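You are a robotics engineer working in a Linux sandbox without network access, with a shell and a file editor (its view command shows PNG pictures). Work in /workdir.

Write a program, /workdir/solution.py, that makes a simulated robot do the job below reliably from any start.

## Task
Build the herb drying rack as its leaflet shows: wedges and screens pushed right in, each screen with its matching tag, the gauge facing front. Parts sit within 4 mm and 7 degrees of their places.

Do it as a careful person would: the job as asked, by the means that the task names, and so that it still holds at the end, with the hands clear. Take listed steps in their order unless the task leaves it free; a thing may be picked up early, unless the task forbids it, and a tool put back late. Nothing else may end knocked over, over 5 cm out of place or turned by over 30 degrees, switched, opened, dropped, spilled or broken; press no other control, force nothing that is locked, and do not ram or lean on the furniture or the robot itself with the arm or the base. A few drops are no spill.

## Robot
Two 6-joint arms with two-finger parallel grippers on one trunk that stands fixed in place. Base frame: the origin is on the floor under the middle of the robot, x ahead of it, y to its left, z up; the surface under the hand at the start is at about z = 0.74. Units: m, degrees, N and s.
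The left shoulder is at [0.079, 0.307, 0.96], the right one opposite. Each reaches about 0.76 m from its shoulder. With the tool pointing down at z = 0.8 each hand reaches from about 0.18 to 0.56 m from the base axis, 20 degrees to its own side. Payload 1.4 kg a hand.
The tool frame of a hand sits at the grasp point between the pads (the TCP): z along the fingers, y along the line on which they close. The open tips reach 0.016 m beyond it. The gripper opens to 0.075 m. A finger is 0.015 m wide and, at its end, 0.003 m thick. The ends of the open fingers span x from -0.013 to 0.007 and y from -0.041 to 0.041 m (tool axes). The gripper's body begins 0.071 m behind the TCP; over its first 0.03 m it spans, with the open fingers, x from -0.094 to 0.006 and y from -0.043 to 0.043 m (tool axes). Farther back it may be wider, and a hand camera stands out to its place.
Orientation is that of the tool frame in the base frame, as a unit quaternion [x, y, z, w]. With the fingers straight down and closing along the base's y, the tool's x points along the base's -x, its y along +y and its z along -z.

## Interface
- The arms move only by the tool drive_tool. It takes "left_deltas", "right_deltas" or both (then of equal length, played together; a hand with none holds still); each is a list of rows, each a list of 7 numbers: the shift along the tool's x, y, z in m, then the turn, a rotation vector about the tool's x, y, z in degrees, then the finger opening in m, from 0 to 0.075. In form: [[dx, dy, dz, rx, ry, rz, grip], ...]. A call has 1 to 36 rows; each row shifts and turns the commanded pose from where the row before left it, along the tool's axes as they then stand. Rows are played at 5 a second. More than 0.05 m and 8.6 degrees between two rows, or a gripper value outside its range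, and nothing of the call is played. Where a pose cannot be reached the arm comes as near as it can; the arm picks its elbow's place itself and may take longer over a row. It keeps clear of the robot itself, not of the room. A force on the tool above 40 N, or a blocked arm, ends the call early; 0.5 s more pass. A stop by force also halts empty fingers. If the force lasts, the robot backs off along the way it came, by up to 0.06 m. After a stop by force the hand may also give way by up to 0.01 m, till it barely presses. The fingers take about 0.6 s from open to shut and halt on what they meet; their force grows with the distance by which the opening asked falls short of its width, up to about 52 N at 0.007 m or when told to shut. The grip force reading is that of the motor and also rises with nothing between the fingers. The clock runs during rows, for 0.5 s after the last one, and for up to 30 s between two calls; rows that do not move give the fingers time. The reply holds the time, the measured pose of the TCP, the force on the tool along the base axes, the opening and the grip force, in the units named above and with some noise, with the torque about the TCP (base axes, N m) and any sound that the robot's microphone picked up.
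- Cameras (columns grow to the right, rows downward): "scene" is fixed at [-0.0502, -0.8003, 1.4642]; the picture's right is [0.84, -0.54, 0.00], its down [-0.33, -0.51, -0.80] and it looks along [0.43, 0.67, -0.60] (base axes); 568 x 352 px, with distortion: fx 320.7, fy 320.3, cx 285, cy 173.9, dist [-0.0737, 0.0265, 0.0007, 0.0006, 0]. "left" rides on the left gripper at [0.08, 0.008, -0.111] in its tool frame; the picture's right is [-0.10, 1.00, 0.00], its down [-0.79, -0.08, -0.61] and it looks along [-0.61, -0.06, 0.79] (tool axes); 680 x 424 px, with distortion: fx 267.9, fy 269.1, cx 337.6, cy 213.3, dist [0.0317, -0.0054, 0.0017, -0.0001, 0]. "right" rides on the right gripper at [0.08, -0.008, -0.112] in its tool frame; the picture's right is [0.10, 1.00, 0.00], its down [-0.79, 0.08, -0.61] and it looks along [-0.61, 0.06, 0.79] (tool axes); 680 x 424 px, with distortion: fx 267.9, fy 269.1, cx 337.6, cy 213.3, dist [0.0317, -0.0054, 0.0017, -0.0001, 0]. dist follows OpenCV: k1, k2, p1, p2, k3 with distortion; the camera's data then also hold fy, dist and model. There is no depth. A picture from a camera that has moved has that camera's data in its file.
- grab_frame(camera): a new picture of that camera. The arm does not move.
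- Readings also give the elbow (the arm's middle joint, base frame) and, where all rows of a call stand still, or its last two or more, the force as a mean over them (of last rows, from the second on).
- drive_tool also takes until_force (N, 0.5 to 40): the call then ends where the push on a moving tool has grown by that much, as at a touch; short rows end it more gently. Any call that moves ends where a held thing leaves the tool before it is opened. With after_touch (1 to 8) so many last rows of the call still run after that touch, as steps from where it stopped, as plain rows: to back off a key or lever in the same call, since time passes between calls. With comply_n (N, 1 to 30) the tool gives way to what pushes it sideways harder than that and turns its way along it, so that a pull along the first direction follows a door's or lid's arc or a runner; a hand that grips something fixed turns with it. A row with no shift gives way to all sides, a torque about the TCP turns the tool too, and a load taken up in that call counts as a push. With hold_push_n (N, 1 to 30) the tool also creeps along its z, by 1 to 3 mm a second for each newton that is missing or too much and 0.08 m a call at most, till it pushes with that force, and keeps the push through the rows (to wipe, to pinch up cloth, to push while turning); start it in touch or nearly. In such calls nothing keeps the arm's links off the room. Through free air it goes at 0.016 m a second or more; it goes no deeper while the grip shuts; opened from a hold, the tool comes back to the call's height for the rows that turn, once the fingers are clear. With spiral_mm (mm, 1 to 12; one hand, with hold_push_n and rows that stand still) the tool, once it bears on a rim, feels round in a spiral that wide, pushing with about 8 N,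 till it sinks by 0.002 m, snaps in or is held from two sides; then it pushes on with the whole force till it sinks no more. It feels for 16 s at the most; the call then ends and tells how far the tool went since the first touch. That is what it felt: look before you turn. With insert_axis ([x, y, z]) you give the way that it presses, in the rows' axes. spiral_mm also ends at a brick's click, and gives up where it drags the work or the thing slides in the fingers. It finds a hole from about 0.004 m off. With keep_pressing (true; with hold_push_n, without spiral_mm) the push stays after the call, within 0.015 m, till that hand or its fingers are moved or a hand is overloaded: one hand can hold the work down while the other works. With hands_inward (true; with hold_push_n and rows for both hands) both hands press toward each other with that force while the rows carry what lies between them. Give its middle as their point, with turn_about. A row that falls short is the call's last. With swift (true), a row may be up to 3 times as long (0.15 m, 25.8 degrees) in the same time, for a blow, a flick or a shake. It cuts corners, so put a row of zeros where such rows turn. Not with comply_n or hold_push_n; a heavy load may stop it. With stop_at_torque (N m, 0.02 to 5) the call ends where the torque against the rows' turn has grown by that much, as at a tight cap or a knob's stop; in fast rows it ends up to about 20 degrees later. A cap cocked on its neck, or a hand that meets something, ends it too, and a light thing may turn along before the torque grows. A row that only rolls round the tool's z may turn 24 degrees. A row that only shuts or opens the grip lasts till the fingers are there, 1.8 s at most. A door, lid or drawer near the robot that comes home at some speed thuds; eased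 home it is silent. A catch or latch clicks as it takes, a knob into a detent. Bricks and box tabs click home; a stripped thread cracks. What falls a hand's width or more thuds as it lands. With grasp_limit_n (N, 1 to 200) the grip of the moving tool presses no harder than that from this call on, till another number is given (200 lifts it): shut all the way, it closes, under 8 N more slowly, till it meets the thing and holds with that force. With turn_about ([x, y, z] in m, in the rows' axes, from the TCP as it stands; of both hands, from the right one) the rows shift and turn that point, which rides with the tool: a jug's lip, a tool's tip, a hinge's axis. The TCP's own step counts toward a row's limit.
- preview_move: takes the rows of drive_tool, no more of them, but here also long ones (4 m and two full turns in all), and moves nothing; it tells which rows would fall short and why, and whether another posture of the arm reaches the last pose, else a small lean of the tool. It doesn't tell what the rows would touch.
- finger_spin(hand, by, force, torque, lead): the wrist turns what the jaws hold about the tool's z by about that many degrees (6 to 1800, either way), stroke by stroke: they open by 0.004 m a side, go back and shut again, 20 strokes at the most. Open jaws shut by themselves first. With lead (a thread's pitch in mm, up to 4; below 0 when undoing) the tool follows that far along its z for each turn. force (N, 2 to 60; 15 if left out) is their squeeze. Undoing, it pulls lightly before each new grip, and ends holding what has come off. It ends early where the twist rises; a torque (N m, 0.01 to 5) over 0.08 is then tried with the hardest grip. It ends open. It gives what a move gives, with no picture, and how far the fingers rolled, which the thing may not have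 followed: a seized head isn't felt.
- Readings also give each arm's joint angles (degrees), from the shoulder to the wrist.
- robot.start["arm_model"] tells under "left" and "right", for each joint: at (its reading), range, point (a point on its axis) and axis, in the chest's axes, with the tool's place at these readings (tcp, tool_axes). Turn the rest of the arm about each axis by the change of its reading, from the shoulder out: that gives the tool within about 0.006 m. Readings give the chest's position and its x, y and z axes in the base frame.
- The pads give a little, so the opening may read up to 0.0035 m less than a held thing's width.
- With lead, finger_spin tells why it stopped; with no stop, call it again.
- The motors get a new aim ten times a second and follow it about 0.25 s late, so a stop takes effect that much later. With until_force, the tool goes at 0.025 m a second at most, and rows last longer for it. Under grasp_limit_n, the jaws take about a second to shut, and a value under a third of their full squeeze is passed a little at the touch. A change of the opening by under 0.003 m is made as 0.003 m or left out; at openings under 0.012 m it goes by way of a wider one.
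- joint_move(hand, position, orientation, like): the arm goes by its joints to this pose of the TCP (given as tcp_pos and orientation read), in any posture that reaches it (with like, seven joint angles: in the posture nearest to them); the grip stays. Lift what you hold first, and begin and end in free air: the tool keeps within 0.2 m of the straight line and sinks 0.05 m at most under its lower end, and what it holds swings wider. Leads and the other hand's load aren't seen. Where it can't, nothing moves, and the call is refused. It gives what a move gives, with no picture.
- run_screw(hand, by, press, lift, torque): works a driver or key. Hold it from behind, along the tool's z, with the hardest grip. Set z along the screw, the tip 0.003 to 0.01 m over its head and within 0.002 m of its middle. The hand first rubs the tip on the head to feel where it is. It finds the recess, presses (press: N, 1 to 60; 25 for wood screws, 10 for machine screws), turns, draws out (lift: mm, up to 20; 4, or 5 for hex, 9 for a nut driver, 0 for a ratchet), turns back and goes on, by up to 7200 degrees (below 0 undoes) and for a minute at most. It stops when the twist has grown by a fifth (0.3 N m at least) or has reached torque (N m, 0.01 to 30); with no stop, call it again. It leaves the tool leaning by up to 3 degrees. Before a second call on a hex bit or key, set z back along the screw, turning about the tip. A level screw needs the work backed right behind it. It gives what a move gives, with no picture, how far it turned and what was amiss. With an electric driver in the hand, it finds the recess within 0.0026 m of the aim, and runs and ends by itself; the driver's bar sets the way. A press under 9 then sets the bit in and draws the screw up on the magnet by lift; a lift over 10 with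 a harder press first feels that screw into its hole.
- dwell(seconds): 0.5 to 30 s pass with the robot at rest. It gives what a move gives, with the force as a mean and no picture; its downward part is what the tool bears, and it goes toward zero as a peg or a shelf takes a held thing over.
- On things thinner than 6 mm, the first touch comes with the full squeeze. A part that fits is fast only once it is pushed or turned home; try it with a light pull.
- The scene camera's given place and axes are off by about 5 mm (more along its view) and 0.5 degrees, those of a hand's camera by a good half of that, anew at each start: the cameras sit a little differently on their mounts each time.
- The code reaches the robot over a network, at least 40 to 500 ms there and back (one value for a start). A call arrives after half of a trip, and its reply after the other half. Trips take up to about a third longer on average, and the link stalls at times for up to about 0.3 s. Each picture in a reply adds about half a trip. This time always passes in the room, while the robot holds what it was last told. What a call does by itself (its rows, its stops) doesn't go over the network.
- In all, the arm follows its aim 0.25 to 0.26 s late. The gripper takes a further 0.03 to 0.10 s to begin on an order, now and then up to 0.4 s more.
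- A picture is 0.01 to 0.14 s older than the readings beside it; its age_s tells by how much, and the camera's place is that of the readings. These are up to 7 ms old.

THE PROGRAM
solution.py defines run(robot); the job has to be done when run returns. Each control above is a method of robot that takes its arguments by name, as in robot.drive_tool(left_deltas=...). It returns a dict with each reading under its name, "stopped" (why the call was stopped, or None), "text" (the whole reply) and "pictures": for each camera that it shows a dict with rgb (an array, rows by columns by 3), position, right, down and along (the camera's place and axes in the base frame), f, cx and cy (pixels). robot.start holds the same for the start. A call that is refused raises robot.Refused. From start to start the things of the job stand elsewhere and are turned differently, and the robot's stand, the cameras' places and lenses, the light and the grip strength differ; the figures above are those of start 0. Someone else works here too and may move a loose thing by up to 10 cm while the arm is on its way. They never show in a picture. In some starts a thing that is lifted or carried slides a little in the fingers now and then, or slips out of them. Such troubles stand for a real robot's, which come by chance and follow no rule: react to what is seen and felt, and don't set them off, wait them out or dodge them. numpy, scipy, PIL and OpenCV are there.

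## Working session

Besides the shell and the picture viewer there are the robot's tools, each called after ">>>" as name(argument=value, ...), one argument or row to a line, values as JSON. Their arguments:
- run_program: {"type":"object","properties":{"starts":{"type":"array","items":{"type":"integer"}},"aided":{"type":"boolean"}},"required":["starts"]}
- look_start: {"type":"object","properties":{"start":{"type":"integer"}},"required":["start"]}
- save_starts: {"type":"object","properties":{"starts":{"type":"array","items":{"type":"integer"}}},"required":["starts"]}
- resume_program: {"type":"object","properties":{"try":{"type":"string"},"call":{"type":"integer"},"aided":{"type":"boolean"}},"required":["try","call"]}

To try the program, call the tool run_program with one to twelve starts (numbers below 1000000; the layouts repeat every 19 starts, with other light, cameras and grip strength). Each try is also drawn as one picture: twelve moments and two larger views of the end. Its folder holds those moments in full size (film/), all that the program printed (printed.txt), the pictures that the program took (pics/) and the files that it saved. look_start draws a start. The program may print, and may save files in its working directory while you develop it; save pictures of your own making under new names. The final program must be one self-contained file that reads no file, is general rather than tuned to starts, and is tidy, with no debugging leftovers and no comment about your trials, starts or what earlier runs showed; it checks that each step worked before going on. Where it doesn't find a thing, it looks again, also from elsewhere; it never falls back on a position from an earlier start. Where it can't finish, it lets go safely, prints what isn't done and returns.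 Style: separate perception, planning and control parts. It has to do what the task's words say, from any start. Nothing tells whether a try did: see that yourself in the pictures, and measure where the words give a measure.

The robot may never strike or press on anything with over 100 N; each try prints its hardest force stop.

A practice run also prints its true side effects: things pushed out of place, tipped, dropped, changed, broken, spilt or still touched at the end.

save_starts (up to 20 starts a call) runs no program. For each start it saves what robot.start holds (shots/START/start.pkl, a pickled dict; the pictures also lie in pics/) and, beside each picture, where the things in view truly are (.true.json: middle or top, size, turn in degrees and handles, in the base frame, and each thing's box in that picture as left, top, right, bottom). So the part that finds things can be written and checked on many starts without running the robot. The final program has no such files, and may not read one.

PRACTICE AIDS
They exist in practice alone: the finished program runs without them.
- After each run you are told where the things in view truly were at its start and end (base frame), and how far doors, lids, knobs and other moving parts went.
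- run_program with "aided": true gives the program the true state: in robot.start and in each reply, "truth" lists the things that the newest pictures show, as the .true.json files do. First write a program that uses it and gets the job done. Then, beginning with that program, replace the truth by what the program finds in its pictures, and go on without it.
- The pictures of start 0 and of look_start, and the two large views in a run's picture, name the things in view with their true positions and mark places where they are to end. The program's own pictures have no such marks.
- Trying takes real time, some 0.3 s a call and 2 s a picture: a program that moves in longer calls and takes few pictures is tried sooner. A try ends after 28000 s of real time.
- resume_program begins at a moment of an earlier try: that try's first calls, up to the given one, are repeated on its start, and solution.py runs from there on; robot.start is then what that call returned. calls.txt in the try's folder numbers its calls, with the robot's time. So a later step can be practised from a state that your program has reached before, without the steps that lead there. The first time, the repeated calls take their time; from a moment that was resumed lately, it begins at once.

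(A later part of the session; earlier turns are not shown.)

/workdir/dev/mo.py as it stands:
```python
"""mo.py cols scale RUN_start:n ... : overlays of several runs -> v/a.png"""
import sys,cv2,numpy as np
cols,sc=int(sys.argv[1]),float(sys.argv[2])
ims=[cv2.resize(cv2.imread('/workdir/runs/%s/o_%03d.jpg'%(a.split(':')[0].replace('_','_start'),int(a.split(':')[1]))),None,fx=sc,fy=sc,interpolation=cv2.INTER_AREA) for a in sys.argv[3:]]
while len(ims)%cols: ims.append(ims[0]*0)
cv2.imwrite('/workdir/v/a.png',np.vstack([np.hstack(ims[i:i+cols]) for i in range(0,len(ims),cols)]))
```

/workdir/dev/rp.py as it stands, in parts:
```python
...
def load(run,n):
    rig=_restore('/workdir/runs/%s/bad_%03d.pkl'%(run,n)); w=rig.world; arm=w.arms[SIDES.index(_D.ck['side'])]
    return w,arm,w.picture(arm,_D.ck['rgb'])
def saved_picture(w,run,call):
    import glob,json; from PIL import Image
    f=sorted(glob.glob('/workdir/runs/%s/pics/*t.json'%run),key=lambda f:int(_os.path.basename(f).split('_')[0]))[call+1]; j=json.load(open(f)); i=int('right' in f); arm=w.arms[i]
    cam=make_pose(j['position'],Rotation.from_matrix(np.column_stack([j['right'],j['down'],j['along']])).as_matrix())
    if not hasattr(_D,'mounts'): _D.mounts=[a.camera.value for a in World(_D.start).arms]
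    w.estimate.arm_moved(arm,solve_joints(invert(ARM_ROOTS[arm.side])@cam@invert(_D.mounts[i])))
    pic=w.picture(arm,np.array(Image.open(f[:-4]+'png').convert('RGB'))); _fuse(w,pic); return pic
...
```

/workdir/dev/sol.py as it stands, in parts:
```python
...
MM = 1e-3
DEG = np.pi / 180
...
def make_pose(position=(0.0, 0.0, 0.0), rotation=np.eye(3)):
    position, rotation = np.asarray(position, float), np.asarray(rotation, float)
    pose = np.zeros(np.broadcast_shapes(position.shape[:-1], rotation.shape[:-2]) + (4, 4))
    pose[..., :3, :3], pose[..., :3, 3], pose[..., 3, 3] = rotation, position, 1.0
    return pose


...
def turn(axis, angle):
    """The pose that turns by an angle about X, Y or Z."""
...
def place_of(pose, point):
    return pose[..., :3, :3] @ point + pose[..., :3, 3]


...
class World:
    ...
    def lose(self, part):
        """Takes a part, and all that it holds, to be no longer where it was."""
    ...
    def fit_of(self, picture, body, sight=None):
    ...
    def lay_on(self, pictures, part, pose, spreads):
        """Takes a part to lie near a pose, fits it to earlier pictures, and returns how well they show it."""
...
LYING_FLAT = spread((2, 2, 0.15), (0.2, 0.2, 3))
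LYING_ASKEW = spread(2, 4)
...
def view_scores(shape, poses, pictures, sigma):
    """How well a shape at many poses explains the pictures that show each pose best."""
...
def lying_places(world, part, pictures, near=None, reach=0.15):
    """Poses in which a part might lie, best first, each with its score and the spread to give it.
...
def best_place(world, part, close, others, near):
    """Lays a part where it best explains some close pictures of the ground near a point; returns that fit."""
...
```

```bash
cd /workdir; W=150 ./lg 052_start209 40 260 "settle\|truth\|glide\|relax\|travel\|hover\|seek\|observe\|advance\|MEM" | head -130
```

```text
c40 pic 20 right OK 1.05 
c40 board (451.7 -121.0 752.0|-4.8 0 0)
c40 ==== STEP right frame
c40 plan side frame l8 c0.17 (78.9 337.1 194.4|0.2 -80.0 -0.2) > (64.2 -72.4 198.0|0 -80.0 0) short 0
c40 plan side frame l8 c2.07 (46.3 393.0 169.4|0.1 -85.1 -0.1) > (-160.6 61.1 398.8|-157.8 -35.9 53.2) short 0
c40 take side frame
c43 pic 21 left OK 0.85 sidf 0.75/0.6/996
c43 !! Setback the side frame isn't where it was
c43 recover 
c46 locate side frame [right frame]
c46 search side frame
c46 scan 0.1300
c48 pic 22 left OK 0.67 
c50 pic 23 left OK 0.92 
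c50 find side frame 0.1300
c50 examine side frame (90.0 393.0 22.0|180.0 0 0)
c52 pic 24 left OK 0.54 
c54 pic 25 left OK 0.66 worb 0.26/0/589 cals 0.09/0.2/269
c56 pic 26 left OK -0.01 sidf -0.06/0.9/4236
c58 pic 27 left OK 0.46 
c58 plan side frame l8 c2.51 (53.8 393.0 192.4|31.8 -89.9 -31.8) > (-44.9 117.5 213.9|-116.2 -32.4 41.0) short 0
c58 plan side frame l8 c2.57 (53.5 392.9 193.2|0 -85.1 0.1) > (-155.9 197.2 371.7|-155.7 -34.2 73.2) short 0
c58 take side frame
c60 pic 28 left OK 0.87 sidf 0.87/0.1/1197
c66 width 7.3 force 51
c68 pic 29 left OK 0.62 sidf 0.90/0.1/895 sidf 0.31/-0.2/817
c68 hand_over side frame
c70 !! Setback the side frame is no longer in the hand
c70 recover 
c73 TEXT heard: thud
c76 locate side frame [right frame]
c76 search side frame
c76 scan 0.1300
c78 pic 30 left OK 0.70 
c80 pic 31 left OK 0.68 racb 0.09/0.6/535
c80 find side frame 0.1300
c80 examine side frame (139.0 143.6 33.1|-73.7 -7.4 93.5)
c82 pic 32 left OK 0.60 lavs -0.05/0/112
c82 examine side frame (-16.4 101.7 23.3|107.7 6.3 81.0)
c84 pic 33 left OK 0.55 
c84 scan 0.2500
c86 pic 34 left OK 0.76 
c88 pic 35 left OK 0.81 
c88 find side frame 0.2500
c88 examine side frame (-170.4 0.3 38.4|136.5 84.1 47.9)
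c90 pic 36 left OK 0.69 racb 0.15/0.2/461
c90 examine side frame (136.3 150.5 33.3|106.1 3.2 -88.3)
c92 pic 37 left OK 0.56 
c94 pic 38 left OK 0.68 
c96 pic 39 left OK 0.42 sidf -0.23/0.5/1042
c96 plan side frame r8 c0.37 (-0.4 57.5 46.8|169.4 2.1 -79.1) > (22.8 -72.4 181.8|0 -65.0 0) short 0
c96 plan side frame l8 c2.09 (40.9 392.9 175.2|0.1 -55.1 0) > (-77.1 122.5 231.2|-135.0 -25.2 73.0) short 0
c96 take side frame
c101 pic 40 right OK 0.33 sidf 0.63/0.7/1412 sidf -0.12/0.6/2378
c105 width 7.6 force 52
c107 pic 41 right OK 0.37 sidf 0.78/0.9/1111 sidf -0.23/0.6/2280
c107 in hand moved [0.1 -0.1 0.1 -0.8 1.2 -0. ]
c107 ERR side [2.7 -2.2 -0.2] tilt 87/87
c107 insert side frame
c109 pic 42 right OK 1.06 sidf 1.06/0.1/1145
c109 in hand moved [-0. 0.2 0.1 -0.2 -1.3 -0.3]
c111 pic 43 left OK 0.78 sidf 0.79/0/3417
c111 in hand moved [-0.4 0.1 1.2 0. 0.1 -0. ]
c114 pic 44 right OK 1.10 sidf 1.10/0.1/1142
c116 pic 45 left OK 0.76 sidf 0.71/0/2944
c128 stir err [-0.3 0.2 -2.8] f [1.5, 0.4, -1.1] rem 11.9/18 side [-2.1 1.5 0. -2.1 1.8 -0.7]
c134 pic 46 right OK 0.90 sidf 0.93/0.2/1447
c134 sits_right side frame
c136 pic 47 left OK 0.79 sidf 0.72/0.2/3158
c136 SEATED right frame off (-1.1 0.2 0|0.3 0.1 -0.4) nominal (-1.1 0.2 0|0.3 0.1 -0.4)
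c136 ==== STEP left frame
c136 plan side frame l8 c0.14 (80.5 393.0 199.6|0.1 -50.1 0) > (65.3 72.2 203.6|0.3 -50.0 0.1) short 0
c136 take side frame
c139 pic 48 left OK -0.05 sidf -0.19/0.4/1473
c139 ERR side [0.4 51. -0.5] tilt 0/0
c139 !! Setback the side frame isn't where it was
c139 recover 
c143 locate side frame [left frame]
c143 search side frame
c143 scan 0.1300
c145 pic 49 left OK 0.88 cals 0.29/0/320
c146 !! Setback the left arm has not arrived
c146 recover 
c150 locate side frame [left frame]
c150 search side frame
c150 scan 0.1300
c151 STOPPED stopped in row 16 (left hand): the force on the tool passed its limit at 40 N (the readings are from after the stop); the comma
c151 TEXT stops so far: 1, the hardest at 40 N
c151 TEXT stopped in row 16 (left hand): the force on the tool passed its limit at 40 N (the readings are from after the stop); the commande
c151 !! Setback the left arm was stopped: stopped in row 16 (left hand): the force on the tool passed its limit at 40 N (the readings are fr
c151 recover 
c154 TEXT stops so far: 1, the hardest at 40 N
c156 TEXT stops so far: 1, the hardest at 40 N
c156 locate side frame [left frame]
c156 search side frame
c156 scan 0.1300
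c157 TEXT stops so far: 1, the hardest at 40 N
c158 pic 50 left OK 1.00 
c159 TEXT stops so far: 1, the hardest at 40 N
c159 !! Setback the left arm has not arrived
c159 recover 
c162 TEXT stops so far: 1, the hardest at 40 N
c163 TEXT stops so far: 1, the hardest at 40 N
c163 locate side frame [left frame]
c163 search side frame
c163 scan 0.1300
c164 TEXT stops so far: 1, the hardest at 40 N
c165 pic 51 left OK 0.55 
c166 TEXT stops so far: 1, the hardest at 40 N
c166 !! Setback the left arm has not arrived
c166 recover 
c169 TEXT stops so far: 1, the hardest at 40 N
c170 TEXT stops so far: 1, the hardest at 40 N
c170 locate side frame [left frame]
c170 search side frame
c170 scan 0.1300
c171 TEXT stops so far: 1, the hardest at 40 N
c172 pic 52 left OK 0.89 
c173 TEXT stops so far: 1, the hardest at 40 N
c174 pic 53 left OK 0.92 
c174 find side frame 0.1300
c174 examine side frame (192.9 412.4 11.5|11.8 -2.8 91.6)
c175 TEXT stops so far: 1, the hardest at 40 N
c175 !! Setback the left arm has not arrived
c175 recover 
c178 TEXT stops so far: 1, the hardest at 40 N
c179 TEXT stops so far: 1, the hardest at 40 N
c179 plan side frame None
c179 shove left
c180 TEXT stops so far: 1, the hardest at 40 N
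```

```bash
cd /workdir; python3 dev/mo.py 3 0.7 052_213:53 052_213:54 052_213:55 052_213:56 052_213:57 052_213:68; grep -n -A14 "^def frame_shape" src/20_shapes.py; grep -n -A10 "^def bar_shape" src/20_shapes.py; grep -n "BOARD_THICKNESS" src/20*; W=150 ./lg 052_start213 222 260 "settle\|truth\|glide\|relax\|travel\|hover\|seek\|observe\|advance\|MEM"
```

```text
207:def frame_shape():
208-    """A side frame: the origin is under its foot, the runners point along y."""
209-    blocks = [block(100, 17.4, (0, 12), "pine"), block(100, 7.6, (164, 178), "pine"),
210-              block(70, 8, (-18, 0), "pine")]
211-    blocks += hollowed(block(30, 8, (178, 213), "pine"), block(7.6, 20, (193.5, 204.2)))
212-    blocks += [block((side * 34, side * 50), 7.6, (12, 164), "pine") for side in (1, -1)]
213-    for level in 16 + RUNNER_PITCH * np.arange(4):
214-        blocks += [block(92, (3.8, 13), (level, level + 6), "pine"), block(68, 7.6, (level, level + 15), "pine")]
215-    return Shape(blocks, spacing=3)
216-
217-
218-def bar_shape():
219-    slots = [block(32, about(side * FRAME_OFFSET, 10), 40) for side in (1, -1)]
220-    return Shape(hollowed(block(48, 196, (0, 16), "cherry"), *slots, block(11.8, 11.8, 40)))
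221-
218:def bar_shape():
219-    slots = [block(32, about(side * FRAME_OFFSET, 10), 40) for side in (1, -1)]
220-    return Shape(hollowed(block(48, 196, (0, 16), "cherry"), *slots, block(11.8, 11.8, 40)))
221-
222-
223-def wedge_shape():
224-    """A wedge: the pin points along x, and ends in a bevel."""
225-    root, tip = (np.array([(x, -y, 0.3), (x, y, 0.3), (x, y, z), (x, -y, z)]) * MM for x, y, z in ((14.8, 3, 7.8), (18.5, 1.8, 5)))
226-    middle = np.array([12, 0, 4]) * MM
227-    bevel = [line_samples(start, end, unit(start + end - 2 * middle), 1000 + number, 1.5 * MM)
228-             for number, (start, end) in enumerate([*zip(root, tip), *zip(tip, np.roll(tip, 1, 0))])]
180:BOARD_THICKNESS = 12
195:    return Shape([block(330, 860, (-BOARD_THICKNESS, 0), "teal"),
c224 pic 68 right OK 0.71 sidf 0.65/0.7/1049
c224 ERR side [0. -3.4 -0.4] tilt 1/0
c227 pic 69 left OK 0.69 sidf 0.44/0.6/1490
c227 ERR side [-0.3 -4.4 0.1] tilt 1/0
c229 pic 70 right OK 0.62 sidf 0.42/0.8/2677
c229 ERR side [-0.2 -4.4 0.1] tilt 0/0
c244 stir err [-0.2 -0. -0.5] f [-0.1, 0.7, -1.2] rem 14.5/18 side [-0.7 0.3 -0.1 -0.7 0.1 -0. ]
c250 pic 71 left OK 0.80 sidf 0.59/0.6/2078
c250 ERR side [0.5 -4.1 -0.2] tilt 1/0
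c250 sits_right side frame
c252 pic 72 right OK 0.58 sidf 0.39/0.7/3394
c252 ERR side [0.2 -4.5 -0.5] tilt 0/0
c252 SEATED left frame off (0.6 0.7 0|-0.2 -0.1 0.2) nominal (0.6 0.7 0|-0.2 -0.1 0.2)
c252 board (472.5 11.1 751.5|-2.3 0 0)
```

View /workdir/v/a.png

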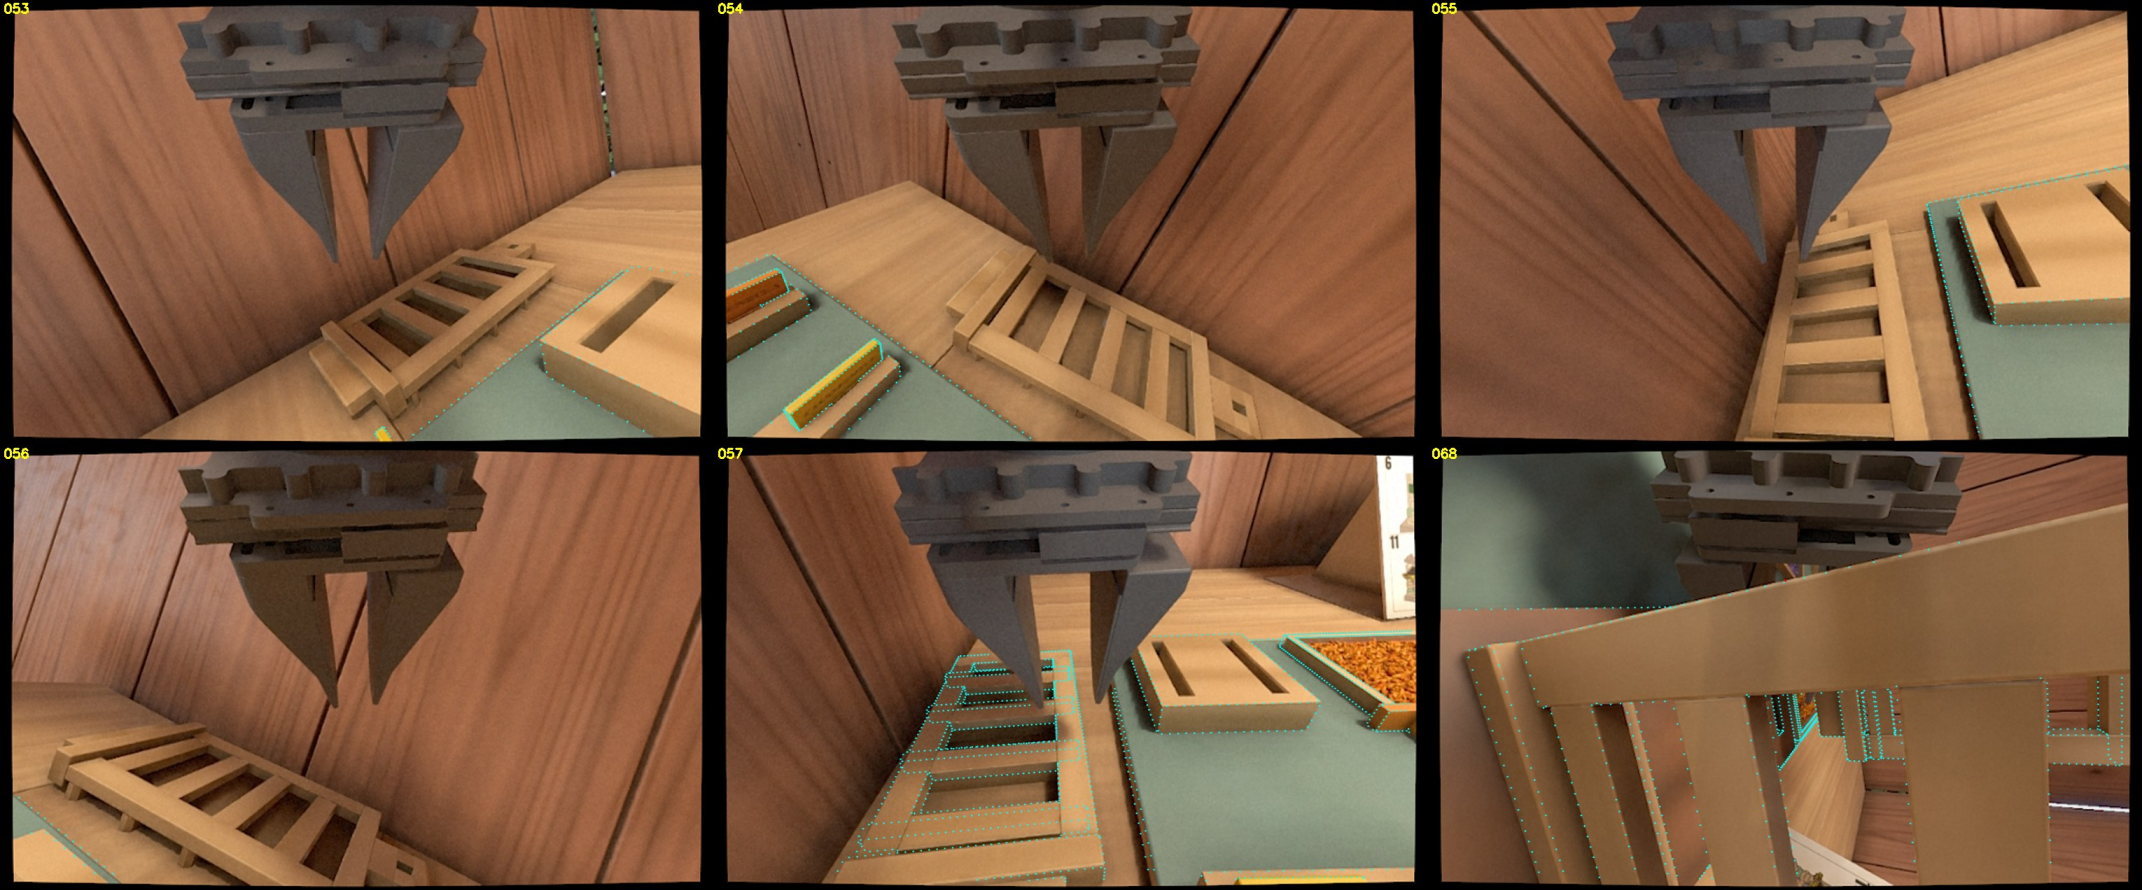

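```bash
cd /workdir; cat dev/rp.py; grep -n -A12 "def belief\|def restore\|def reset" src/40_estimate.py; ls runs/052_start213 | grep -v "o_\|p_" ; grep -n -A22 "^def match_scores" src/42_picture.py; grep -n -A4 "def score_of" src/42_picture.py
```

```text
"""replay a saved fuse: python3 rp.py RUN N [seeds]"""
import sys; exec(open('/workdir/dev/sol.py').read().split('def run(robot)')[0].split('# ---- dev hooks ----')[0]); exec(open('/workdir/dev/hooks.py').read())
def load(run,n):
    rig=_restore('/workdir/runs/%s/bad_%03d.pkl'%(run,n)); w=rig.world; arm=w.arms[SIDES.index(_D.ck['side'])]
    return w,arm,w.picture(arm,_D.ck['rgb'])
def saved_picture(w,run,call):
    import glob,json; from PIL import Image
    f=sorted(glob.glob('/workdir/runs/%s/pics/*t.json'%run),key=lambda f:int(_os.path.basename(f).split('_')[0]))[call+1]; j=json.load(open(f)); i=int('right' in f); arm=w.arms[i]
    cam=make_pose(j['position'],Rotation.from_matrix(np.column_stack([j['right'],j['down'],j['along']])).as_matrix())
    if not hasattr(_D,'mounts'): _D.mounts=[a.camera.value for a in World(_D.start).arms]
    w.estimate.arm_moved(arm,solve_joints(invert(ARM_ROOTS[arm.side])@cam@invert(_D.mounts[i])))
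    pic=w.picture(arm,np.array(Image.open(f[:-4]+'png').convert('RGB'))); _fuse(w,pic); return pic
if __name__=='__main__':
    _os.chdir('/workdir/v'); _D.save=False
    for seed in range(int(sys.argv[3]) if len(sys.argv)>3 else 1):
        w,arm,pic=load(sys.argv[1],int(sys.argv[2])); w.rng=np.random.default_rng(seed); p=w.load_of(arm)
        if seed==0: _overlay(w,pic,'prior')
        v=p and p.value; w.fuse(pic)
        if p: print(pose_twist(invert(PAD)@p.value@invert(v)@PAD)/(MM,MM,MM,DEG,DEG,DEG))
        if seed==0: _overlay(w,pic,'post')
    cv2.imwrite('a.png',np.hstack([cv2.imread('o_prior.jpg'),cv2.imread('o_post.jpg')]))
141:    def reset(self, frame, parent, value, spreads, axes=None):
142-        """Gives a frame a new parent and pose, unrelated to its old one."""
143-        frame.parent, frame.value = parent, value
144-        self.covariance[frame.slot] = self.covariance[:, frame.slot] = 0
145-        self.loosen(frame, spreads, frame.pose if axes is None else axes)
146-
147-    def arm_moved(self, arm, joints):
148-        """Takes new joint readings; the posture-bound part of the arm's error fades with the move."""
149-        change = joints - arm.joints
150-        kept = np.exp(-length(change) / (25 * DEG))
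151-        fading = slice(arm.slot.stop - 6, arm.slot.stop)
152-        self.covariance[fading] *= kept
153-        self.covariance[:, fading] *= kept
--
165:    def belief(self):
166-        return self.values(), self.covariance.copy()
167-
168:    def restore(self, belief):
169-        self.apply(belief[0], np.zeros(self.size))
170-        self.covariance = belief[1].copy()
171-
172-    def apply(self, values, correction):
173-        for frame, value in zip(self.frames, values):
174-            frame.value = frame.stepped(value, correction[frame.slot])
175-
176-    def narrowed(self, information):
177-        """The covariance after measurements with this information matrix."""
178-        result = np.linalg.solve(np.eye(self.size) + self.covariance @ information, self.covariance)
179-        return (result + result.T) / 2
180-
bad_028.pkl
bad_045.pkl
bad_058.pkl
bad_059.pkl
bad_060.pkl
bad_066.pkl
bad_069.pkl
calls.txt
ck_00_c45.pkl
ck_01_c133.pkl
film
film.png
log.txt
pics
printed.txt
solution.py
start.pkl
228:def match_scores(shape, poses, picture, sigma, hidden=(False, False)):
229-    """How well a shape, at each of many poses, explains the edges and colours of a picture.  hidden
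230-    marks edge and face samples to leave out.  The more blurred the picture, the fewer samples are used."""
231-    every = 1 + sigma // 2
232-    (edges, edges_seen), (faces, faces_seen) = ((samples[::every], (seen & ~np.asarray(out))[:, ::every])
233-                                                for (samples, seen), out in zip(shape.sketch, hidden))
234-    placed = invert(picture.pose) @ poses
235-    views = np.argmax((invert(placed)[:, :3, 3] - shape.centre).astype(np.float32) @ VIEW_DIRECTIONS.T, 1)
236-    rotations = placed[:, :3, :3]
237-    carried = np.concatenate([rotations, np.cross(placed[:, :3, 3:], rotations, axis=1)], 2)[:, :2]
238-    normals = applied(carried, np.hstack([np.cross(edges.points, edges.ways), edges.ways]))
239-    points = applied(placed[:, :3], np.pad(edges.points, ((0, 0), (0, 1)), constant_values=1))
240-    evidence = picture.edge_evidence(direction_bins(normals[..., 0], normals[..., 1]), points, sigma)
241-    scores = (evidence * edges_seen[views]).mean(1)
242-    for paint in np.unique(faces.labels):
243-        painted = faces.labels == paint
244-        points = applied(placed[:, :3], np.pad(faces.points[painted], ((0, 0), (0, 1)), constant_values=1))
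245-        evidence = picture.paint_evidence(paint, points, sigma, shape.small) * faces_seen[:, painted][views]
246-        scores += COLOUR_WEIGHT * evidence.sum(1) / len(faces)
247-    return scores
248-
249-
250-def climb_peaks(score, samples, widths, sigmas, rng, peaks, size=14, children=60):
104:    def score_of(self, body):
105-        return self.matched * self.fits[body].score
106-
107-    def edge_offsets(self, pixels, normals, sigma):
108-        """How far across from each pixel the picture has an edge, and how sure that is (0 to 1)."""
```

```bash
cd /workdir/dev; export OMP_NUM_THREADS=1 OPENBLAS_NUM_THREADS=1; cat > h1.py <<'E'
from rp import *
import rp
_D=rp._D; _D.save=False
run='052_start213'
w,arm,pic=load(run,45); p=[p for p in w.parts if p.name=='side frame' and p.seat is None][0]; w.lose(p)
pics={n:saved_picture(w,run,n) for n in range(46,57)}
def show(T): return np.round(T[:3,3]*1e3,1),np.round(Rotation.from_matrix(T[:3,:3]).as_euler('ZYX',degrees=True),1)
T=make_pose(np.array([-34.4,499.7,1.0])*MM,Rotation.from_euler('ZYX',[-85.5,0,-90],degrees=True).as_matrix())
for k in range(53,57):
    close=[pics[n] for n in range(53,k+1)]
    for name,P in (('right',T),('flip',T@turn(Z,np.pi))):
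        f=w.lay_on(close,p,P,LYING_ASKEW); print(k,name,'%.2f %.2f'%(f.edges,f.score),show(p.pose),['%.2f'%w.fit_of(c,p).edges for c in close])
    f=best_place(w,p,close,[pics[n] for n in (50,51,52)],place_of(T,p.shape.centre)); print(k,'best %.2f %.2f'%(f.edges,f.score),show(p.pose))
E
python3 h1.py 2>&1 | tail -20; cat ed.py
```

```text
53 right 0.77 1.07 (array([-34.5, 500.8,   0.7]), array([-85.5,   0.2, -89.8])) ['0.77']
53 flip 0.46 0.77 (array([-34.3, 500.3,   1.1]), array([94.6,  0. , 89.9])) ['0.46']
53 best 0.49 0.79 (array([-33.7, 501.5,   0.2]), array([94.5, -0.2, 89.8]))
54 right 0.90 1.22 (array([-34.5, 500.4,   0.8]), array([-85.4,   0.2, -89.8])) ['0.77', '1.02']
54 flip 0.46 0.80 (array([-34.4, 499.7,   1.5]), array([94.7,  0.1, 89.9])) ['0.46', '0.46']
54 best 0.46 0.80 (array([-34.5, 500.4,   0.9]), array([94.5, -0.1, 89.7]))
55 right 0.95 1.28 (array([-34.5, 500. ,   0.9]), array([-85.2,   0.1, -89.9])) ['0.77', '1.03', '1.05']
55 flip 0.44 0.79 (array([-34.5, 499.8,   1.3]), array([94.9,  0. , 90. ])) ['0.47', '0.47', '0.36']
55 best 0.43 0.78 (array([-34.6, 500.1,   1. ]), array([94.7, -0. , 89.9]))
56 right 0.93 1.21 (array([-34.4, 500.3,   1. ]), array([-85.2,   0.2, -90. ])) ['0.80', '1.02', '0.97', '0.91']
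56 flip 0.43 0.73 (array([-34.3, 500.2,   1.1]), array([94.8, -0.1, 90. ])) ['0.48', '0.48', '0.35', '0.41']
56 best 0.42 0.72 (array([-34.4, 500.4,   0.9]), array([94.7, -0.2, 89.9]))
"""tiny edit helper: from ed import sub"""
def sub(f,a,b,n=1):
    p='/workdir/'+(f if '/' in f else __import__('glob').glob('/workdir/src/%s*'%f)[0][9:]); s=open(p).read()
    assert s.count(a)==n or (n==0 and a in s),(f,s.count(a),a[:70]); open(p,'w').write(s.replace(a,b))
def span(f,a,b,new):
    p='/workdir/'+(f if '/' in f else __import__('glob').glob('/workdir/src/%s*'%f)[0][9:]); s=open(p).read()
    i=s.index(a); j=s.index(b,i) if b else len(s); open(p,'w').write(s[:i]+new+s[j:])
```

```bash
cd /workdir/dev; export OMP_NUM_THREADS=1 OPENBLAS_NUM_THREADS=1; sed -n '/^def climb_peaks/,$p' ../src/42_picture.py; sed -i '/^for k in range(53,57)/,$d' h1.py; cat >> h1.py <<'E'
for P,s in p.shape.rests: print('rest',show(P),round(s/DEG,1))
close=[pics[53],pics[54]]; al=close+[pics[n] for n in (50,51,52)]
for sg in (8,4,2): print(sg,view_scores(p.shape,np.array([T,T@turn(Z,np.pi)]),al,sg))
p.known=False
for P,v,s in lying_places(w,p,al,place_of(T,p.shape.centre),35*MM)[:8]: print(show(P),round(v,2),s is LYING_FLAT)
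E
python3 h1.py 2>&1 | tail -30
```

```text
def climb_peaks(score, samples, widths, sigmas, rng, peaks, size=14, children=60):
    """Finds separate peaks of a score, starting from rows of parameters.  Each peak gets a small
    population that evolves while the pictures are blurred less and less; weak peaks drop out.
    widths are the parameters' rough peak widths.  Returns the best rows and their scores."""
    scores = np.concatenate([score(chunk, sigmas[0]) for chunk in np.array_split(samples, 1 + len(samples) // 1500)])
    seeds = []
    while len(seeds) < peaks and np.isfinite(scores).any():
        seeds.append(samples[scores.argmax()])
        scores[length((samples - seeds[-1]) / widths) < 1.5] = -np.inf
    groups = np.array(seeds)[:, None] + 0.6 * widths * rng.normal(size=(len(seeds), children, len(widths)))
    groups[:, 0] = seeds
    for number, sigma in enumerate(sigmas):
        scores = score(groups.reshape(-1, len(widths)), sigma).reshape(groups.shape[:2])
        kept = np.argsort(-scores.max(1))[:max(3, int(peaks * 0.85 ** number))]
        best = np.take_along_axis(groups[kept], np.argsort(-scores[kept], 1)[:, :size, None], 1)
        picks = best[np.arange(len(best))[:, None], rng.integers(size, size=(3, len(best), children))]
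        trials = (picks[0] + best[:, :1]) / 2 + rng.uniform(0.3, 1.1, picks.shape[1:3] + (1,)) * (picks[1] - picks[2])
        groups = np.concatenate([best, trials], 1)
    return best[:, 0], scores[kept].max(1)


<sys>:0: UserWarning: Gimbal lock detected. Setting third angle to zero since it is not possible to uniquely determine all angles.
rest (array([77.4, -1.2, 50. ]), array([  0., -90.,   0.])) 6.3
rest (array([ 0. , 77.5,  9. ]), array([ 0. ,  0. , 91.3])) 77.5
rest (array([  0. , -77.4,  13. ]), array([  0.,   0., -90.])) 75.7
rest (array([-77.4,  -1.2,  50. ]), array([ 0., 90.,  0.])) 6.3
8 [0.3 0.5]
4 [0.4 0.4]
2 [0.5 0.5]
(array([-34.7, 503.5,  -2.8]), array([93.4, -0.6, 88.3])) 0.49 False
(array([-35.1, 502.3,  -1.8]), array([94. , -1.7, 88.8])) 0.48 False
(array([-33.7, 503.7,  -3. ]), array([95.2,  0. , 91.3])) 0.43 True
(array([-33.8, 499.4,  -0.4]), array([94.9,  3.2, 90.3])) 0.43 False
(array([-34.2, 499. ,   0.5]), array([93.6,  4.4, 88.5])) 0.43 False
(array([-35. , 499.5,  -0.8]), array([92.6,  2.9, 86.2])) 0.42 False
```

```bash
cd /workdir; cat src/50_space.py; cat src/60_control.py
```

```text
# ==================================================================================================
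# Planning: clearances and paths
# ==================================================================================================

AMPLE = 40 * MM             # clearances are not told apart beyond this
TRAVEL_CLEARANCE = 15 * MM
TRAVEL_HEIGHT = 45 * MM
TRAVEL_ROOM = 2 * DEG
SELF_CLEARANCE = 15 * MM
STEEPEST_TRAY = 20 * DEG
BATCH = 100                 # postures that are worked on at once

# The surroundings, with a margin for how they vary: in the board's frame the table, the wall on the
# left and the other things on the right, then the leaning leaflet; in the robot's frame its stand.
TABLE = np.array([block((-260, 900), 3000, (-200, -BOARD_THICKNESS))[0], block(3000, (570, 900), 3000)[0],
                  block((-200, 300), (-900, -590), (-50, 22))[0]])
LEAFLET = shift_mm(200, -45, -BOARD_THICKNESS) @ turn(Y, 33 * DEG), np.array([block((0, 200), (-850, 300), (0, 340))[0]])
UNEXPLORED = np.array([block((-230, 260), 1100, (-50, 60))[0]])
STAND = np.array([block((-100, 159), 860, (775, 853))[0], block((-200, 40), 140, (0, 2000))[0]])
STAND_MARGIN = 26 * MM      # which the robot keeps by itself with all but its cameras

FINGER_SLACK = np.clip(-FINGER_POINTS[:, 2] * 0.03, 0, None)
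MOVING_SPHERES = SPHERE_LINKS >= 2
ROOT_SPHERES = np.flatnonzero(SPHERE_LINKS <= 1)
HAND_SPHERES = np.flatnonzero(SPHERE_LINKS == 6)
HAND_OUTLINE = np.vstack([box_corners(HAND_BODY), both_fingers(finger_corners(FINGER_SECTIONS), 10 * MM)])


def batches(rows):
    return np.array_split(rows, 1 + len(rows) // BATCH)


def hand_spheres(opening):
    """Centres and radii, in the tool's axes, that cover a hand."""
    spheres = ARM_SPHERES[6]
    return (np.vstack([both_fingers(FINGER_POINTS, opening), spheres[:, :3]]),
            np.concatenate([FINGER_SLACK, FINGER_SLACK, spheres[:, 3]]))


def coarse_spheres(arm, joints, opening, load=None):
    """A few spheres that cover an arm, its fingers and what they hold, for each row of joints."""
    links = arm.links_at(joints)
    fingers = both_fingers(np.array([[0, 2, 6], [-8, 5, -14], [-5, 10, -40], [-35, 10, -40], [-70, 12, -58]]) * MM, opening)
    radii = np.tile(np.array([13, 20, 22, 24, 28]) * MM, 2)
    if load is not None:
        fingers = np.vstack([fingers, transform(load.value, load.shape.probes[::4])])
        radii = np.pad(radii, (0, len(fingers) - len(radii)), constant_values=3 * MM)
    centres = np.concatenate([sphere_centres(links), transform(links[..., 6, :, :], fingers)], -2)
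    return centres, np.broadcast_to(np.concatenate([SPHERE_RADII, radii]), centres.shape[:-1])


class Solids:
    """Boxes at their poses, and the clearance of groups of spheres from them."""

    def __init__(self, placed):
        self.items = []
        for pose, boxes in placed:
            corners = transform(pose, box_corners(boxes))
            self.items.append((invert(pose), boxes, corners.min(0), corners.max(0)))

    def clearance(self, centres, radii, limit=AMPLE):
        """centres is groups x spheres x 3; the result has one number, up to a limit, for each group."""
        if len(centres) > BATCH:
            return np.concatenate([self.clearance(batch, radii, limit) for batch in batches(centres)])
        result = np.full(len(centres), limit)
        lows, highs = centres - radii[:, None], centres + radii[:, None]
        group_lows, group_highs = lows.min(1), highs.max(1)
        for back, boxes, low, high in self.items:
            groups = np.flatnonzero(((group_lows < high + result[:, None]) & (group_highs > low - result[:, None])).all(1))
            reach = result[groups, None]
            near = lows[groups, :, 2] < high[2] + reach
            for axis in (0, 1):
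                near &= (lows[groups, :, axis] < high[axis] + reach) & (highs[groups, :, axis] > low[axis] - reach)
            rows, spheres = np.nonzero(near)
            distances = box_distance(transform(back, centres[groups[rows], spheres]), boxes).min(1) - radii[spheres]
            np.minimum.at(result, groups[rows], distances)
        return result


def sphere_gaps(centres, radii, others, other_radii):
    """The least gap between each group of spheres and other spheres, which may be fixed."""
    squares = ((centres ** 2).sum(-1)[..., None] + (others ** 2).sum(-1)[..., None, :]
               - 2 * centres @ np.swapaxes(others, -1, -2))
    return (np.sqrt(np.maximum(squares, 0)) - radii[..., None] - other_radii).min((-1, -2))


class Space:
    """The room that an arm has.  `moved` maps bodies to other poses than their own, or to None to
    leave them out; `other_joints` are postures of the other arm to keep clear of, if not its own."""

    def __init__(self, world, arm, moved=None, other_joints=None):
        self.arm, self.load = arm, world.load_of(arm)
        other = world.other_arm(arm)
        other_load = None if other_joints is None else world.load_of(other)
        poses = {body: body.pose for body in world.bodies if body.known and body not in (self.load, other_load)}
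        poses.update(moved or {})
        placed = [(pose, body.shape.boxes) for body, pose in poses.items() if pose is not None]
        placed += [(np.eye(4), UNEXPLORED)] * world.searching
        self.solids, self.stand = Solids([(np.eye(4), TABLE), *placed, LEAFLET]), Solids([(world.robot.pose, STAND)])
        other_joints = other.joints[None] if other_joints is None else np.reshape(other_joints, (-1, 6))
        centres, radii = coarse_spheres(other, other_joints, other.opening, other_load)
        self.others = centres.reshape(-1, 3), radii.ravel()

    def apart(self, joints):
        """The least clearance from the other arm in any of some postures."""
        return sphere_gaps(*coarse_spheres(self.arm, joints, FULL_OPENING, self.load), *self.others).min() - SELF_CLEARANCE

    def clearance(self, joints, opening, load=None, limit=AMPLE):
        """For each row of joints, the least gap of the arm, and of a load given as points in the
        tool's axes, to anything else."""
        if len(joints) > BATCH:
            return np.concatenate([self.clearance(batch, opening, load, limit) for batch in batches(joints)])
        links = self.arm.links_at(joints)
        points, radii = hand_spheres(opening)
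        on_camera = np.flatnonzero(points[:, 0] > 50 * MM)
        if load is not None:
            points, radii = np.vstack([points, load]), np.pad(radii, (0, len(load)))
        arm_centres = sphere_centres(links)
        between = MOVING_SPHERES & (SPHERE_LINKS < 6)
        centres = np.concatenate([transform(links[:, 6], points), arm_centres[:, between]], 1)
        radii = np.concatenate([radii, SPHERE_RADII[between]])
        margins = STAND_MARGIN * ~np.isin(np.arange(len(radii)), on_camera)
        gaps = [self.solids.clearance(centres, radii, limit), self.stand.clearance(centres, radii + margins, limit)]
        bulk = np.flatnonzero((radii > 5 * MM) | (np.arange(len(radii)) % 9 == 0))
        gaps.append(sphere_gaps(arm_centres[:, HAND_SPHERES], SPHERE_RADII[HAND_SPHERES],
                                arm_centres[:, ROOT_SPHERES], SPHERE_RADII[ROOT_SPHERES]))
        if len(self.others[0]):
            gaps.append(sphere_gaps(centres[:, bulk], radii[bulk], *self.others) - SELF_CLEARANCE)
            gaps.append(sphere_gaps(arm_centres, SPHERE_RADII, *self.others) - SELF_CLEARANCE)
        return np.min(gaps, 0)


def cheapest_route(weights, most_legs=5):
    """The nodes on the cheapest way from node 0 to node 1."""
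    costs, sources = weights[0], []
    for _ in range(most_legs - 1):
        totals = costs[:, None] + weights
        sources.append(totals.argmin(0))
        costs = totals.min(0)
    route = [1]
    for previous in reversed(sources):
        route.insert(0, previous[route[0]])
    return [node for node, _ in itertools.groupby([0, *route])] if np.isfinite(costs[1]) else None


def free_route(nodes, blockage, most_checks):
    """A short way along straight legs from node 0 to node 1, or None.  blockage(i, j) gives a point
    at which a leg is blocked, if any; legs that pass near such points are tried last."""
    lengths = length(nodes[:, None] - nodes)
    weights, checked = (lengths ** 1.15 + 0.02) * (1 - np.eye(len(nodes))), np.zeros(lengths.shape, bool)
    for _ in range(most_checks):
        route = cheapest_route(weights)
        leg = route and next((leg for leg in zip(route, route[1:]) if not checked[leg]), None)
        if leg is None:
            return route
        checked[leg], point = True, blockage(*leg)
        if point is not None:
            away = length(nodes - point)
            weights += ~checked * 0.1 * np.exp((lengths ** 2 - (away[:, None] + away) ** 2) / 0.1 ** 2)
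            weights[leg] = np.inf
    return None


JOINT_LEVERS = np.array([0.5, 0.5, 0.45, 0.28, 0.2, 0.12])


def joint_line(start, end, spacing):
    count = 1 + int(length((end - start) * JOINT_LEVERS) / spacing)
    return np.linspace(start, end, count + 1)


def plan_path(world, arm, goal, opening, space=None):
    """Closely spaced joint rows from where an arm is to a goal, with the clearance at each, or None."""
    space, start, part, rng = space or Space(world, arm), arm.joints, world.load_of(arm), world.rng
    load = None if part is None else transform(part.value, part.shape.probes)
    ends, outline = np.array([start, goal]), HAND_OUTLINE if part is None else np.vstack([HAND_OUTLINE, load])
    end_gaps, end_rooms = space.clearance(ends, opening, load), joint_room(ends)

    def allowed(joints):
        away = length((joints[:, None] - ends) * JOINT_LEVERS)
        needed = np.minimum((end_gaps - 0.7 * MM - 0.1 * np.minimum(away, 0.01) + 0.15 * np.maximum(away - 0.02, 0)).min(1),
                            TRAVEL_CLEARANCE)
        good = joint_room(joints) >= min(TRAVEL_ROOM, end_rooms.min() - 0.01 * DEG)
        poses = arm.links_at(np.vstack([joints, ends]))[:, 6]
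        heights = transform(poses, outline)[..., 2].min(1)
        good &= heights[:-2] >= np.minimum((heights[-2:] - 4 * MM + 0.3 * np.maximum(away - 0.03, 0)).min(1), TRAVEL_HEIGHT)
        if part is not None and part.kind.level:
            uprights = (poses @ part.value)[:, 2, 2]
            good &= uprights[:-2] >= min(np.cos(STEEPEST_TRAY), uprights[-2:].min() - 0.02)
        if good.any():
            good[good] = space.clearance(joints[good], opening, load) >= needed[good]
        return good

    def blockage(i, j):
        line = joint_line(nodes[i], nodes[j], 6 * MM)
        for rows in (line[2::6], line):
            blocked = rows[~allowed(rows)]
            if len(blocked):
                return blocked[len(blocked) // 2] * JOINT_LEVERS
        return None

    tools = arm.links_at(ends)[:, 6]
    escapes = np.array([shifted(tool, distance * way) for tool in tools for way in (Z, -X, -tool[:3, 2])
                        for distance in (0.02, 0.045, 0.08)])
    for count in (0, 60, 200, 400):
        fractions = np.clip(rng.uniform(-0.4, 1.4, count), 0, 1)
        scale = rng.choice([0.03, 0.07, 0.14, 0.24], (count, 1))
        vias = shifted(blend(*tools, fractions), scale * (rng.normal(0, 0.6, (count, 3)) + (-0.3, 0, 0.7)))
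        vias[:, :3, :3] = turn(Z, rng.normal(0, 2 * scale[:, 0]))[:, :3, :3] @ vias[:, :3, :3]
        loose = start + fractions[:, None] * (goal - start) + 0.6 * scale * rng.normal(size=(count, 6)) / JOINT_LEVERS
        vias = np.vstack([arm.joints_for(escapes), arm.joints_for(vias), loose[::2]])
        nodes = np.vstack([ends, vias[allowed(vias)]])
        path = free_route(nodes * JOINT_LEVERS, blockage, 12 + count // 2)
        if path is not None:
            rows = np.vstack([start, *(joint_line(nodes[i], nodes[j], 3 * MM)[1:] for i, j in zip(path, path[1:]))])
            return rows, space.clearance(rows, opening, load)
    return None


def parking_postures(world, arm, postures):
    """Raised postures of an arm, those first that best keep out of the way of the other arm's postures."""
    rng, count = world.rng, 200
    side = np.sign(ARM_ROOTS[arm.side][1, 3])
    places = rng.uniform((0.18, 0.1, 0.98), (0.36, 0.6, 1.15), (count, 3)) * (1, side, 1)
    tools = aimed_tool(places, side * rng.uniform(-20, 50, count) * DEG, rng.uniform(5, 60, count) * DEG)
    joints = arm.joints_for(world.robot.pose @ tools)
    good = joint_room(joints) > 2 * TRAVEL_ROOM
    good &= Space(world, arm, other_joints=postures).clearance(joints, arm.opening) > 0.7 * AMPLE
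    others = world.other_arm(arm).links_at(postures)[:, 6, :3, 3]
    apart = length(transform(world.robot.pose, places[good])[:, None] - others).min(1)
    return joints[good][np.argsort(0.2 * length((joints[good] - arm.joints) * JOINT_LEVERS) - np.minimum(apart, 0.45))]


# ==================================================================================================
# Control.  The joints act like springs between their commands and their angles, so a load is carried
# and a push is made by commanding the joints ahead of where they are meant to be.
# ==================================================================================================

JOINT_STIFFNESS = np.array([80, 80, 80, 10, 10, 10])        # newton metres for each radian
LARGEST_TRIM = 11 * MM, 3 * DEG
TRIM_GAINS = (0.8, 0.55, 0.45, 0.4, 0.4, 0.4, 0.4, 0.4)
LARGEST_TRAIL = 20 * MM
NO_FORCE_LIMIT = 200
ROWS_PER_CALL = 36
FASTEST_ROW = 35 * MM
FASTEST_LOADED_ROW = 20 * MM
LARGEST_ROW_TURN = 7 * DEG


class Setback(Exception):
    """A step did not go as planned; it may be tried again."""


def commanded_pose(arm, joints):
    """The pose, in the robot's frame, that is read at these joint angles."""
    return ARM_ROOTS[arm.side] @ tool_pose(joints)


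def pushing_lead(arm, joints, point, force):
    """How far commands must be ahead for a point in the tool's axes to push with a force in the board's."""
    links, force = link_poses(joints), force @ arm.parent.pose[:3, :3]
    moment = np.cross(place_of(links[..., 6, :, :], point), force)
    twists = joint_twists(links)
    return (twists[..., :3] @ force + (twists[..., 3:] @ moment[..., None])[..., 0]) / JOINT_STIFFNESS


def limited(trim, joints):
    """A trim of the commands, scaled down if it would move the tool too far."""
    return trim / max(1, *np.divide(gap_between(tool_pose(joints), tool_pose(joints + trim)), LARGEST_TRIM))


def paced(poses, gaps, fastest):
    """The indices that thin closely spaced poses to rows, which are the shorter the less clearance there is."""
    shifts, angles = gap_between(poses[:-1], poses[1:])
    travelled = np.cumsum(shifts + 0.1 * angles)
    near = np.array([gaps[max(0, i - 8):i + 10].min() for i in range(len(shifts))])
    steps = np.clip(np.minimum(0.8 * near, 6 * MM + 0.6 * np.minimum(travelled, travelled[-1] - travelled)), 4 * MM, fastest)
    indices, filled = [], 0.0
    for index, share in enumerate(np.maximum((shifts + 0.1 * angles) / steps, angles / LARGEST_ROW_TURN)):
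        if filled + share > 1 and filled > 0:
            indices.append(index)
            filled = 0.0
        filled += share
    return [*indices, len(poses) - 1]


class Orders:
    """What an arm was last told: the joint angles that it is meant to have, by how much its commands
    are ahead of them, the share of that which makes up for friction, and the opening.  After a stop,
    or after many small rows, the commanded pose is in doubt till it has been set anew."""

    def __init__(self, joints):
        self.opening, self.in_doubt = FULL_OPENING, False
        self.restart(joints)

    def restart(self, joints):
        self.aim, self.lead, self.trim = joints, np.zeros(6), np.zeros(6)


class Rig:
    """The robot's controls, kept in step with the estimate."""

    def __init__(self, robot, world):
        self.robot, self.world = robot, world
        self.orders = {arm: Orders(arm.joints) for arm in world.arms}
        self.angles = {arm: robot.start[arm.side + "_joint angles"] for arm in world.arms}

    def _take(self, reply):
        for arm in self.world.arms:
            if arm.side + "_tcp_pos" in reply:
                self.world.estimate.arm_moved(arm, read_joints(reply, arm.side))
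                arm.opening, self.angles[arm] = max(reply[arm.side + "_grip_width"], 0.0), reply[arm.side + "_joint angles"]

    def drive(self, arm, aims, leads, still=0, **options):
        """Plays rows of joint angles and leads, followed by some rows that stand still."""
        orders = self.orders[arm]
        poses = [commanded_pose(arm, orders.aim + orders.lead)]
        for pose in commanded_pose(arm, aims + leads):
            shift, angle = gap_between(poses[-1], pose)
            count = 1 + int(max(shift / FASTEST_ROW, angle / LARGEST_ROW_TURN) / 1.15)
            poses.extend(blend(poses[-1], pose, np.arange(1, count + 1) / count))
        poses = np.array(poses + poses[-1:] * still)
        twists = pose_twist(invert(poses[:-1]) @ poses[1:]) / (1, 1, 1, DEG, DEG, DEG)
        rows = [[*twist, orders.opening] for twist in twists.round(6).tolist()]
        for first in range(0, len(rows), ROWS_PER_CALL):
            try:
                reply = self.robot.drive_tool(**{arm.side + "_deltas": rows[first:first + ROWS_PER_CALL]}, **options)
            except self.robot.Refused as refusal:
                reply = {"stopped": f"refused, {refusal}"}
            self._take(reply)
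            trouble = reply["stopped"] or ("out of reach" in reply["text"] and "out of reach")
            if trouble:
                for each in self.world.arms:
                    self.orders[each].restart(each.joints)
                    self.orders[each].in_doubt = True
                raise Setback(f"the {arm.side} arm was stopped: {trouble}")
        orders.aim, orders.lead = aims[-1], leads[-1]

    def renew_command(self, arm):
        orders = self.orders[arm]
        pose, orders.in_doubt = commanded_pose(arm, orders.aim + orders.lead), False
        with suppress(self.robot.Refused):
            self._take(self.robot.joint_move(hand=arm.side, position=pose[:3, 3].tolist(), like=list(map(float, self.angles[arm])),
                                             orientation=Rotation.from_matrix(pose[:3, :3]).as_quat().tolist()))

    def pause(self):
        self._take(self.robot.dwell(seconds=1.0))

    def set_fingers(self, arm, opening):
        orders, opening = self.orders[arm], float(np.clip(opening, 0, FULL_OPENING))
        if abs(opening - orders.opening) > 0.5 * MM:
            orders.opening = opening
            self.drive(arm, orders.aim[None], orders.lead[None], 2)

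    def shut_fingers(self, arm, force=NO_FORCE_LIMIT):
        orders = self.orders[arm]
        orders.opening = 0.0
        self.drive(arm, orders.aim[None], orders.lead[None], 4, grasp_limit_n=force)

    def carrying_lead(self, arm, joints):
        part = self.world.load_of(arm)
        if part is None:
            return np.zeros_like(joints)
        return pushing_lead(arm, joints, place_of(part.value, part.shape.mass_centre), part.kind.weight * Z)

    def follow(self, arm, tools, push=None, still=0):
        """Takes the tool through true poses, one for each row.  A push, given as a point in the tool's
        axes and a force, builds up on the way."""
        orders, aims = self.orders[arm], arm.joints_for(tools)
        if joint_room(aims).min() < min(joint_room(orders.aim), 0) - 2 * DEG:
            raise Setback(f"the {arm.side} arm can't reach that far")
        lead = orders.trim + self.carrying_lead(arm, aims[-1]) + (pushing_lead(arm, aims[-1], *push) if push else 0)
        self.drive(arm, aims, np.linspace(orders.lead, lead, len(aims) + 1)[1:], still)

    def glide(self, arm, tool, push=None, step=4 * MM, rows=1, still=0):
        """Moves the tool straight to a true pose, in at least some number of rows."""
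        start = arm.links_at(self.orders[arm].aim)[6]
        shift, angle = gap_between(start, tool)
        count = max(rows, 1 + int(max(shift / step, angle / (LARGEST_ROW_TURN / 2))))
        self.follow(arm, blend(start, tool, np.arange(1, count + 1) / count), push, still)

    def settle(self, arm, tool, points, tolerance, free_way=0 * Z):
        """Goes to a pose, and trims the commands till points that ride with the tool are near their
        places.  Along a free way they need be only a third as near."""
        orders = self.orders[arm]
        self.glide(arm, tool)
        for gain in TRIM_GAINS:
            errors = transform(arm.pose, points) - transform(tool, points)
            if length(errors - 2 / 3 * np.outer(errors @ free_way, free_way)).max() < tolerance:
                return
            orders.trim = limited(orders.trim + gain * (orders.aim - arm.joints), orders.aim)
            self.glide(arm, tool)
        if length(transform(arm.pose, points) - transform(tool, points)).max() > tolerance + 5 * MM:
            raise Setback(f"the {arm.side} hand doesn't get to its place")

    def stir(self, arm, tool, push, radius):
        """Keeps up a push while the tool circles across it, ever wider and then back to the middle."""
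        radii = radius * np.interp(np.arange(36), (0, 29, 35), (0.2, 1, 0))
        angles = np.arange(36) * 40 * DEG + self.world.rng.uniform(0, 2 * np.pi)
        offsets = np.column_stack([np.cos(angles), np.sin(angles), 0 * angles]) @ aligning(Z, unit(push[1])).T
        self.follow(arm, shifted(tool, radii[:, None] * offsets), push)

    def relax(self, arm):
        """Takes the commands back to where the joints are, so that the hand stays put when it lets go."""
        orders = self.orders[arm]
        orders.trim, orders.in_doubt = np.zeros(6), True
        self.drive(arm, np.linspace(orders.aim, arm.joints, 4)[1:], np.linspace(orders.lead, orders.trim, 4)[1:])

    def try_travel(self, arm, goal):
        """Goes to a posture if there is a free way to it as things stand."""
        path, orders = plan_path(self.world, arm, goal, arm.opening), self.orders[arm]
        if path is not None:
            if orders.in_doubt:
                self.renew_command(arm)
            fastest = FASTEST_LOADED_ROW if self.world.load_of(arm) else FASTEST_ROW
            aims = path[0][paced(tool_pose(path[0]), path[1], fastest)]
            orders.trim = np.zeros(6)
            self.drive(arm, aims, self.carrying_lead(arm, aims), 1)
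            if gap_between(tool_pose(arm.joints), tool_pose(goal))[0] > LARGEST_TRAIL:
                orders.restart(arm.joints)
                orders.in_doubt = True
                raise Setback(f"the {arm.side} arm has not arrived")
        return path is not None

    def try_park(self, arm, postures=NO_POSTURES):
        postures = np.vstack([postures, self.world.other_arm(arm).joints])
        return any(self.try_travel(arm, goal) for goal in parking_postures(self.world, arm, postures)[:3])

    def park(self, arm, postures=NO_POSTURES):
        """Takes an arm out of the way of some postures of the other one, which goes first if it has this one shut in."""
        if not (self.try_park(arm, postures) or (self.try_park(self.world.other_arm(arm)) and self.try_park(arm, postures))):
            raise Setback(f"the {arm.side} arm can't make way")

    def rise(self, arm):
        if arm.pose[2, 3] < 100 * MM:
            self.park(arm, NO_POSTURES)

    def travel(self, arm, goal, later=()):
        """Goes to a posture.  The other arm, if it holds nothing, makes way for it and for postures to
        be taken later."""
        postures, other = np.vstack([goal, *later]), self.world.other_arm(arm)
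        idle = self.world.load_of(other) is None
        if (idle and Space(self.world, arm).apart(postures) < TRAVEL_CLEARANCE) or not self.try_travel(arm, goal):
            if idle:
                self.park(other, postures)
            if not self.try_travel(arm, goal):
                raise Setback(f"there is no free way for the {arm.side} arm")

    def picture(self, arm):
        return self.world.picture(arm, self.robot.grab_frame(camera=arm.side)["pictures"][arm.side]["rgb"])
```

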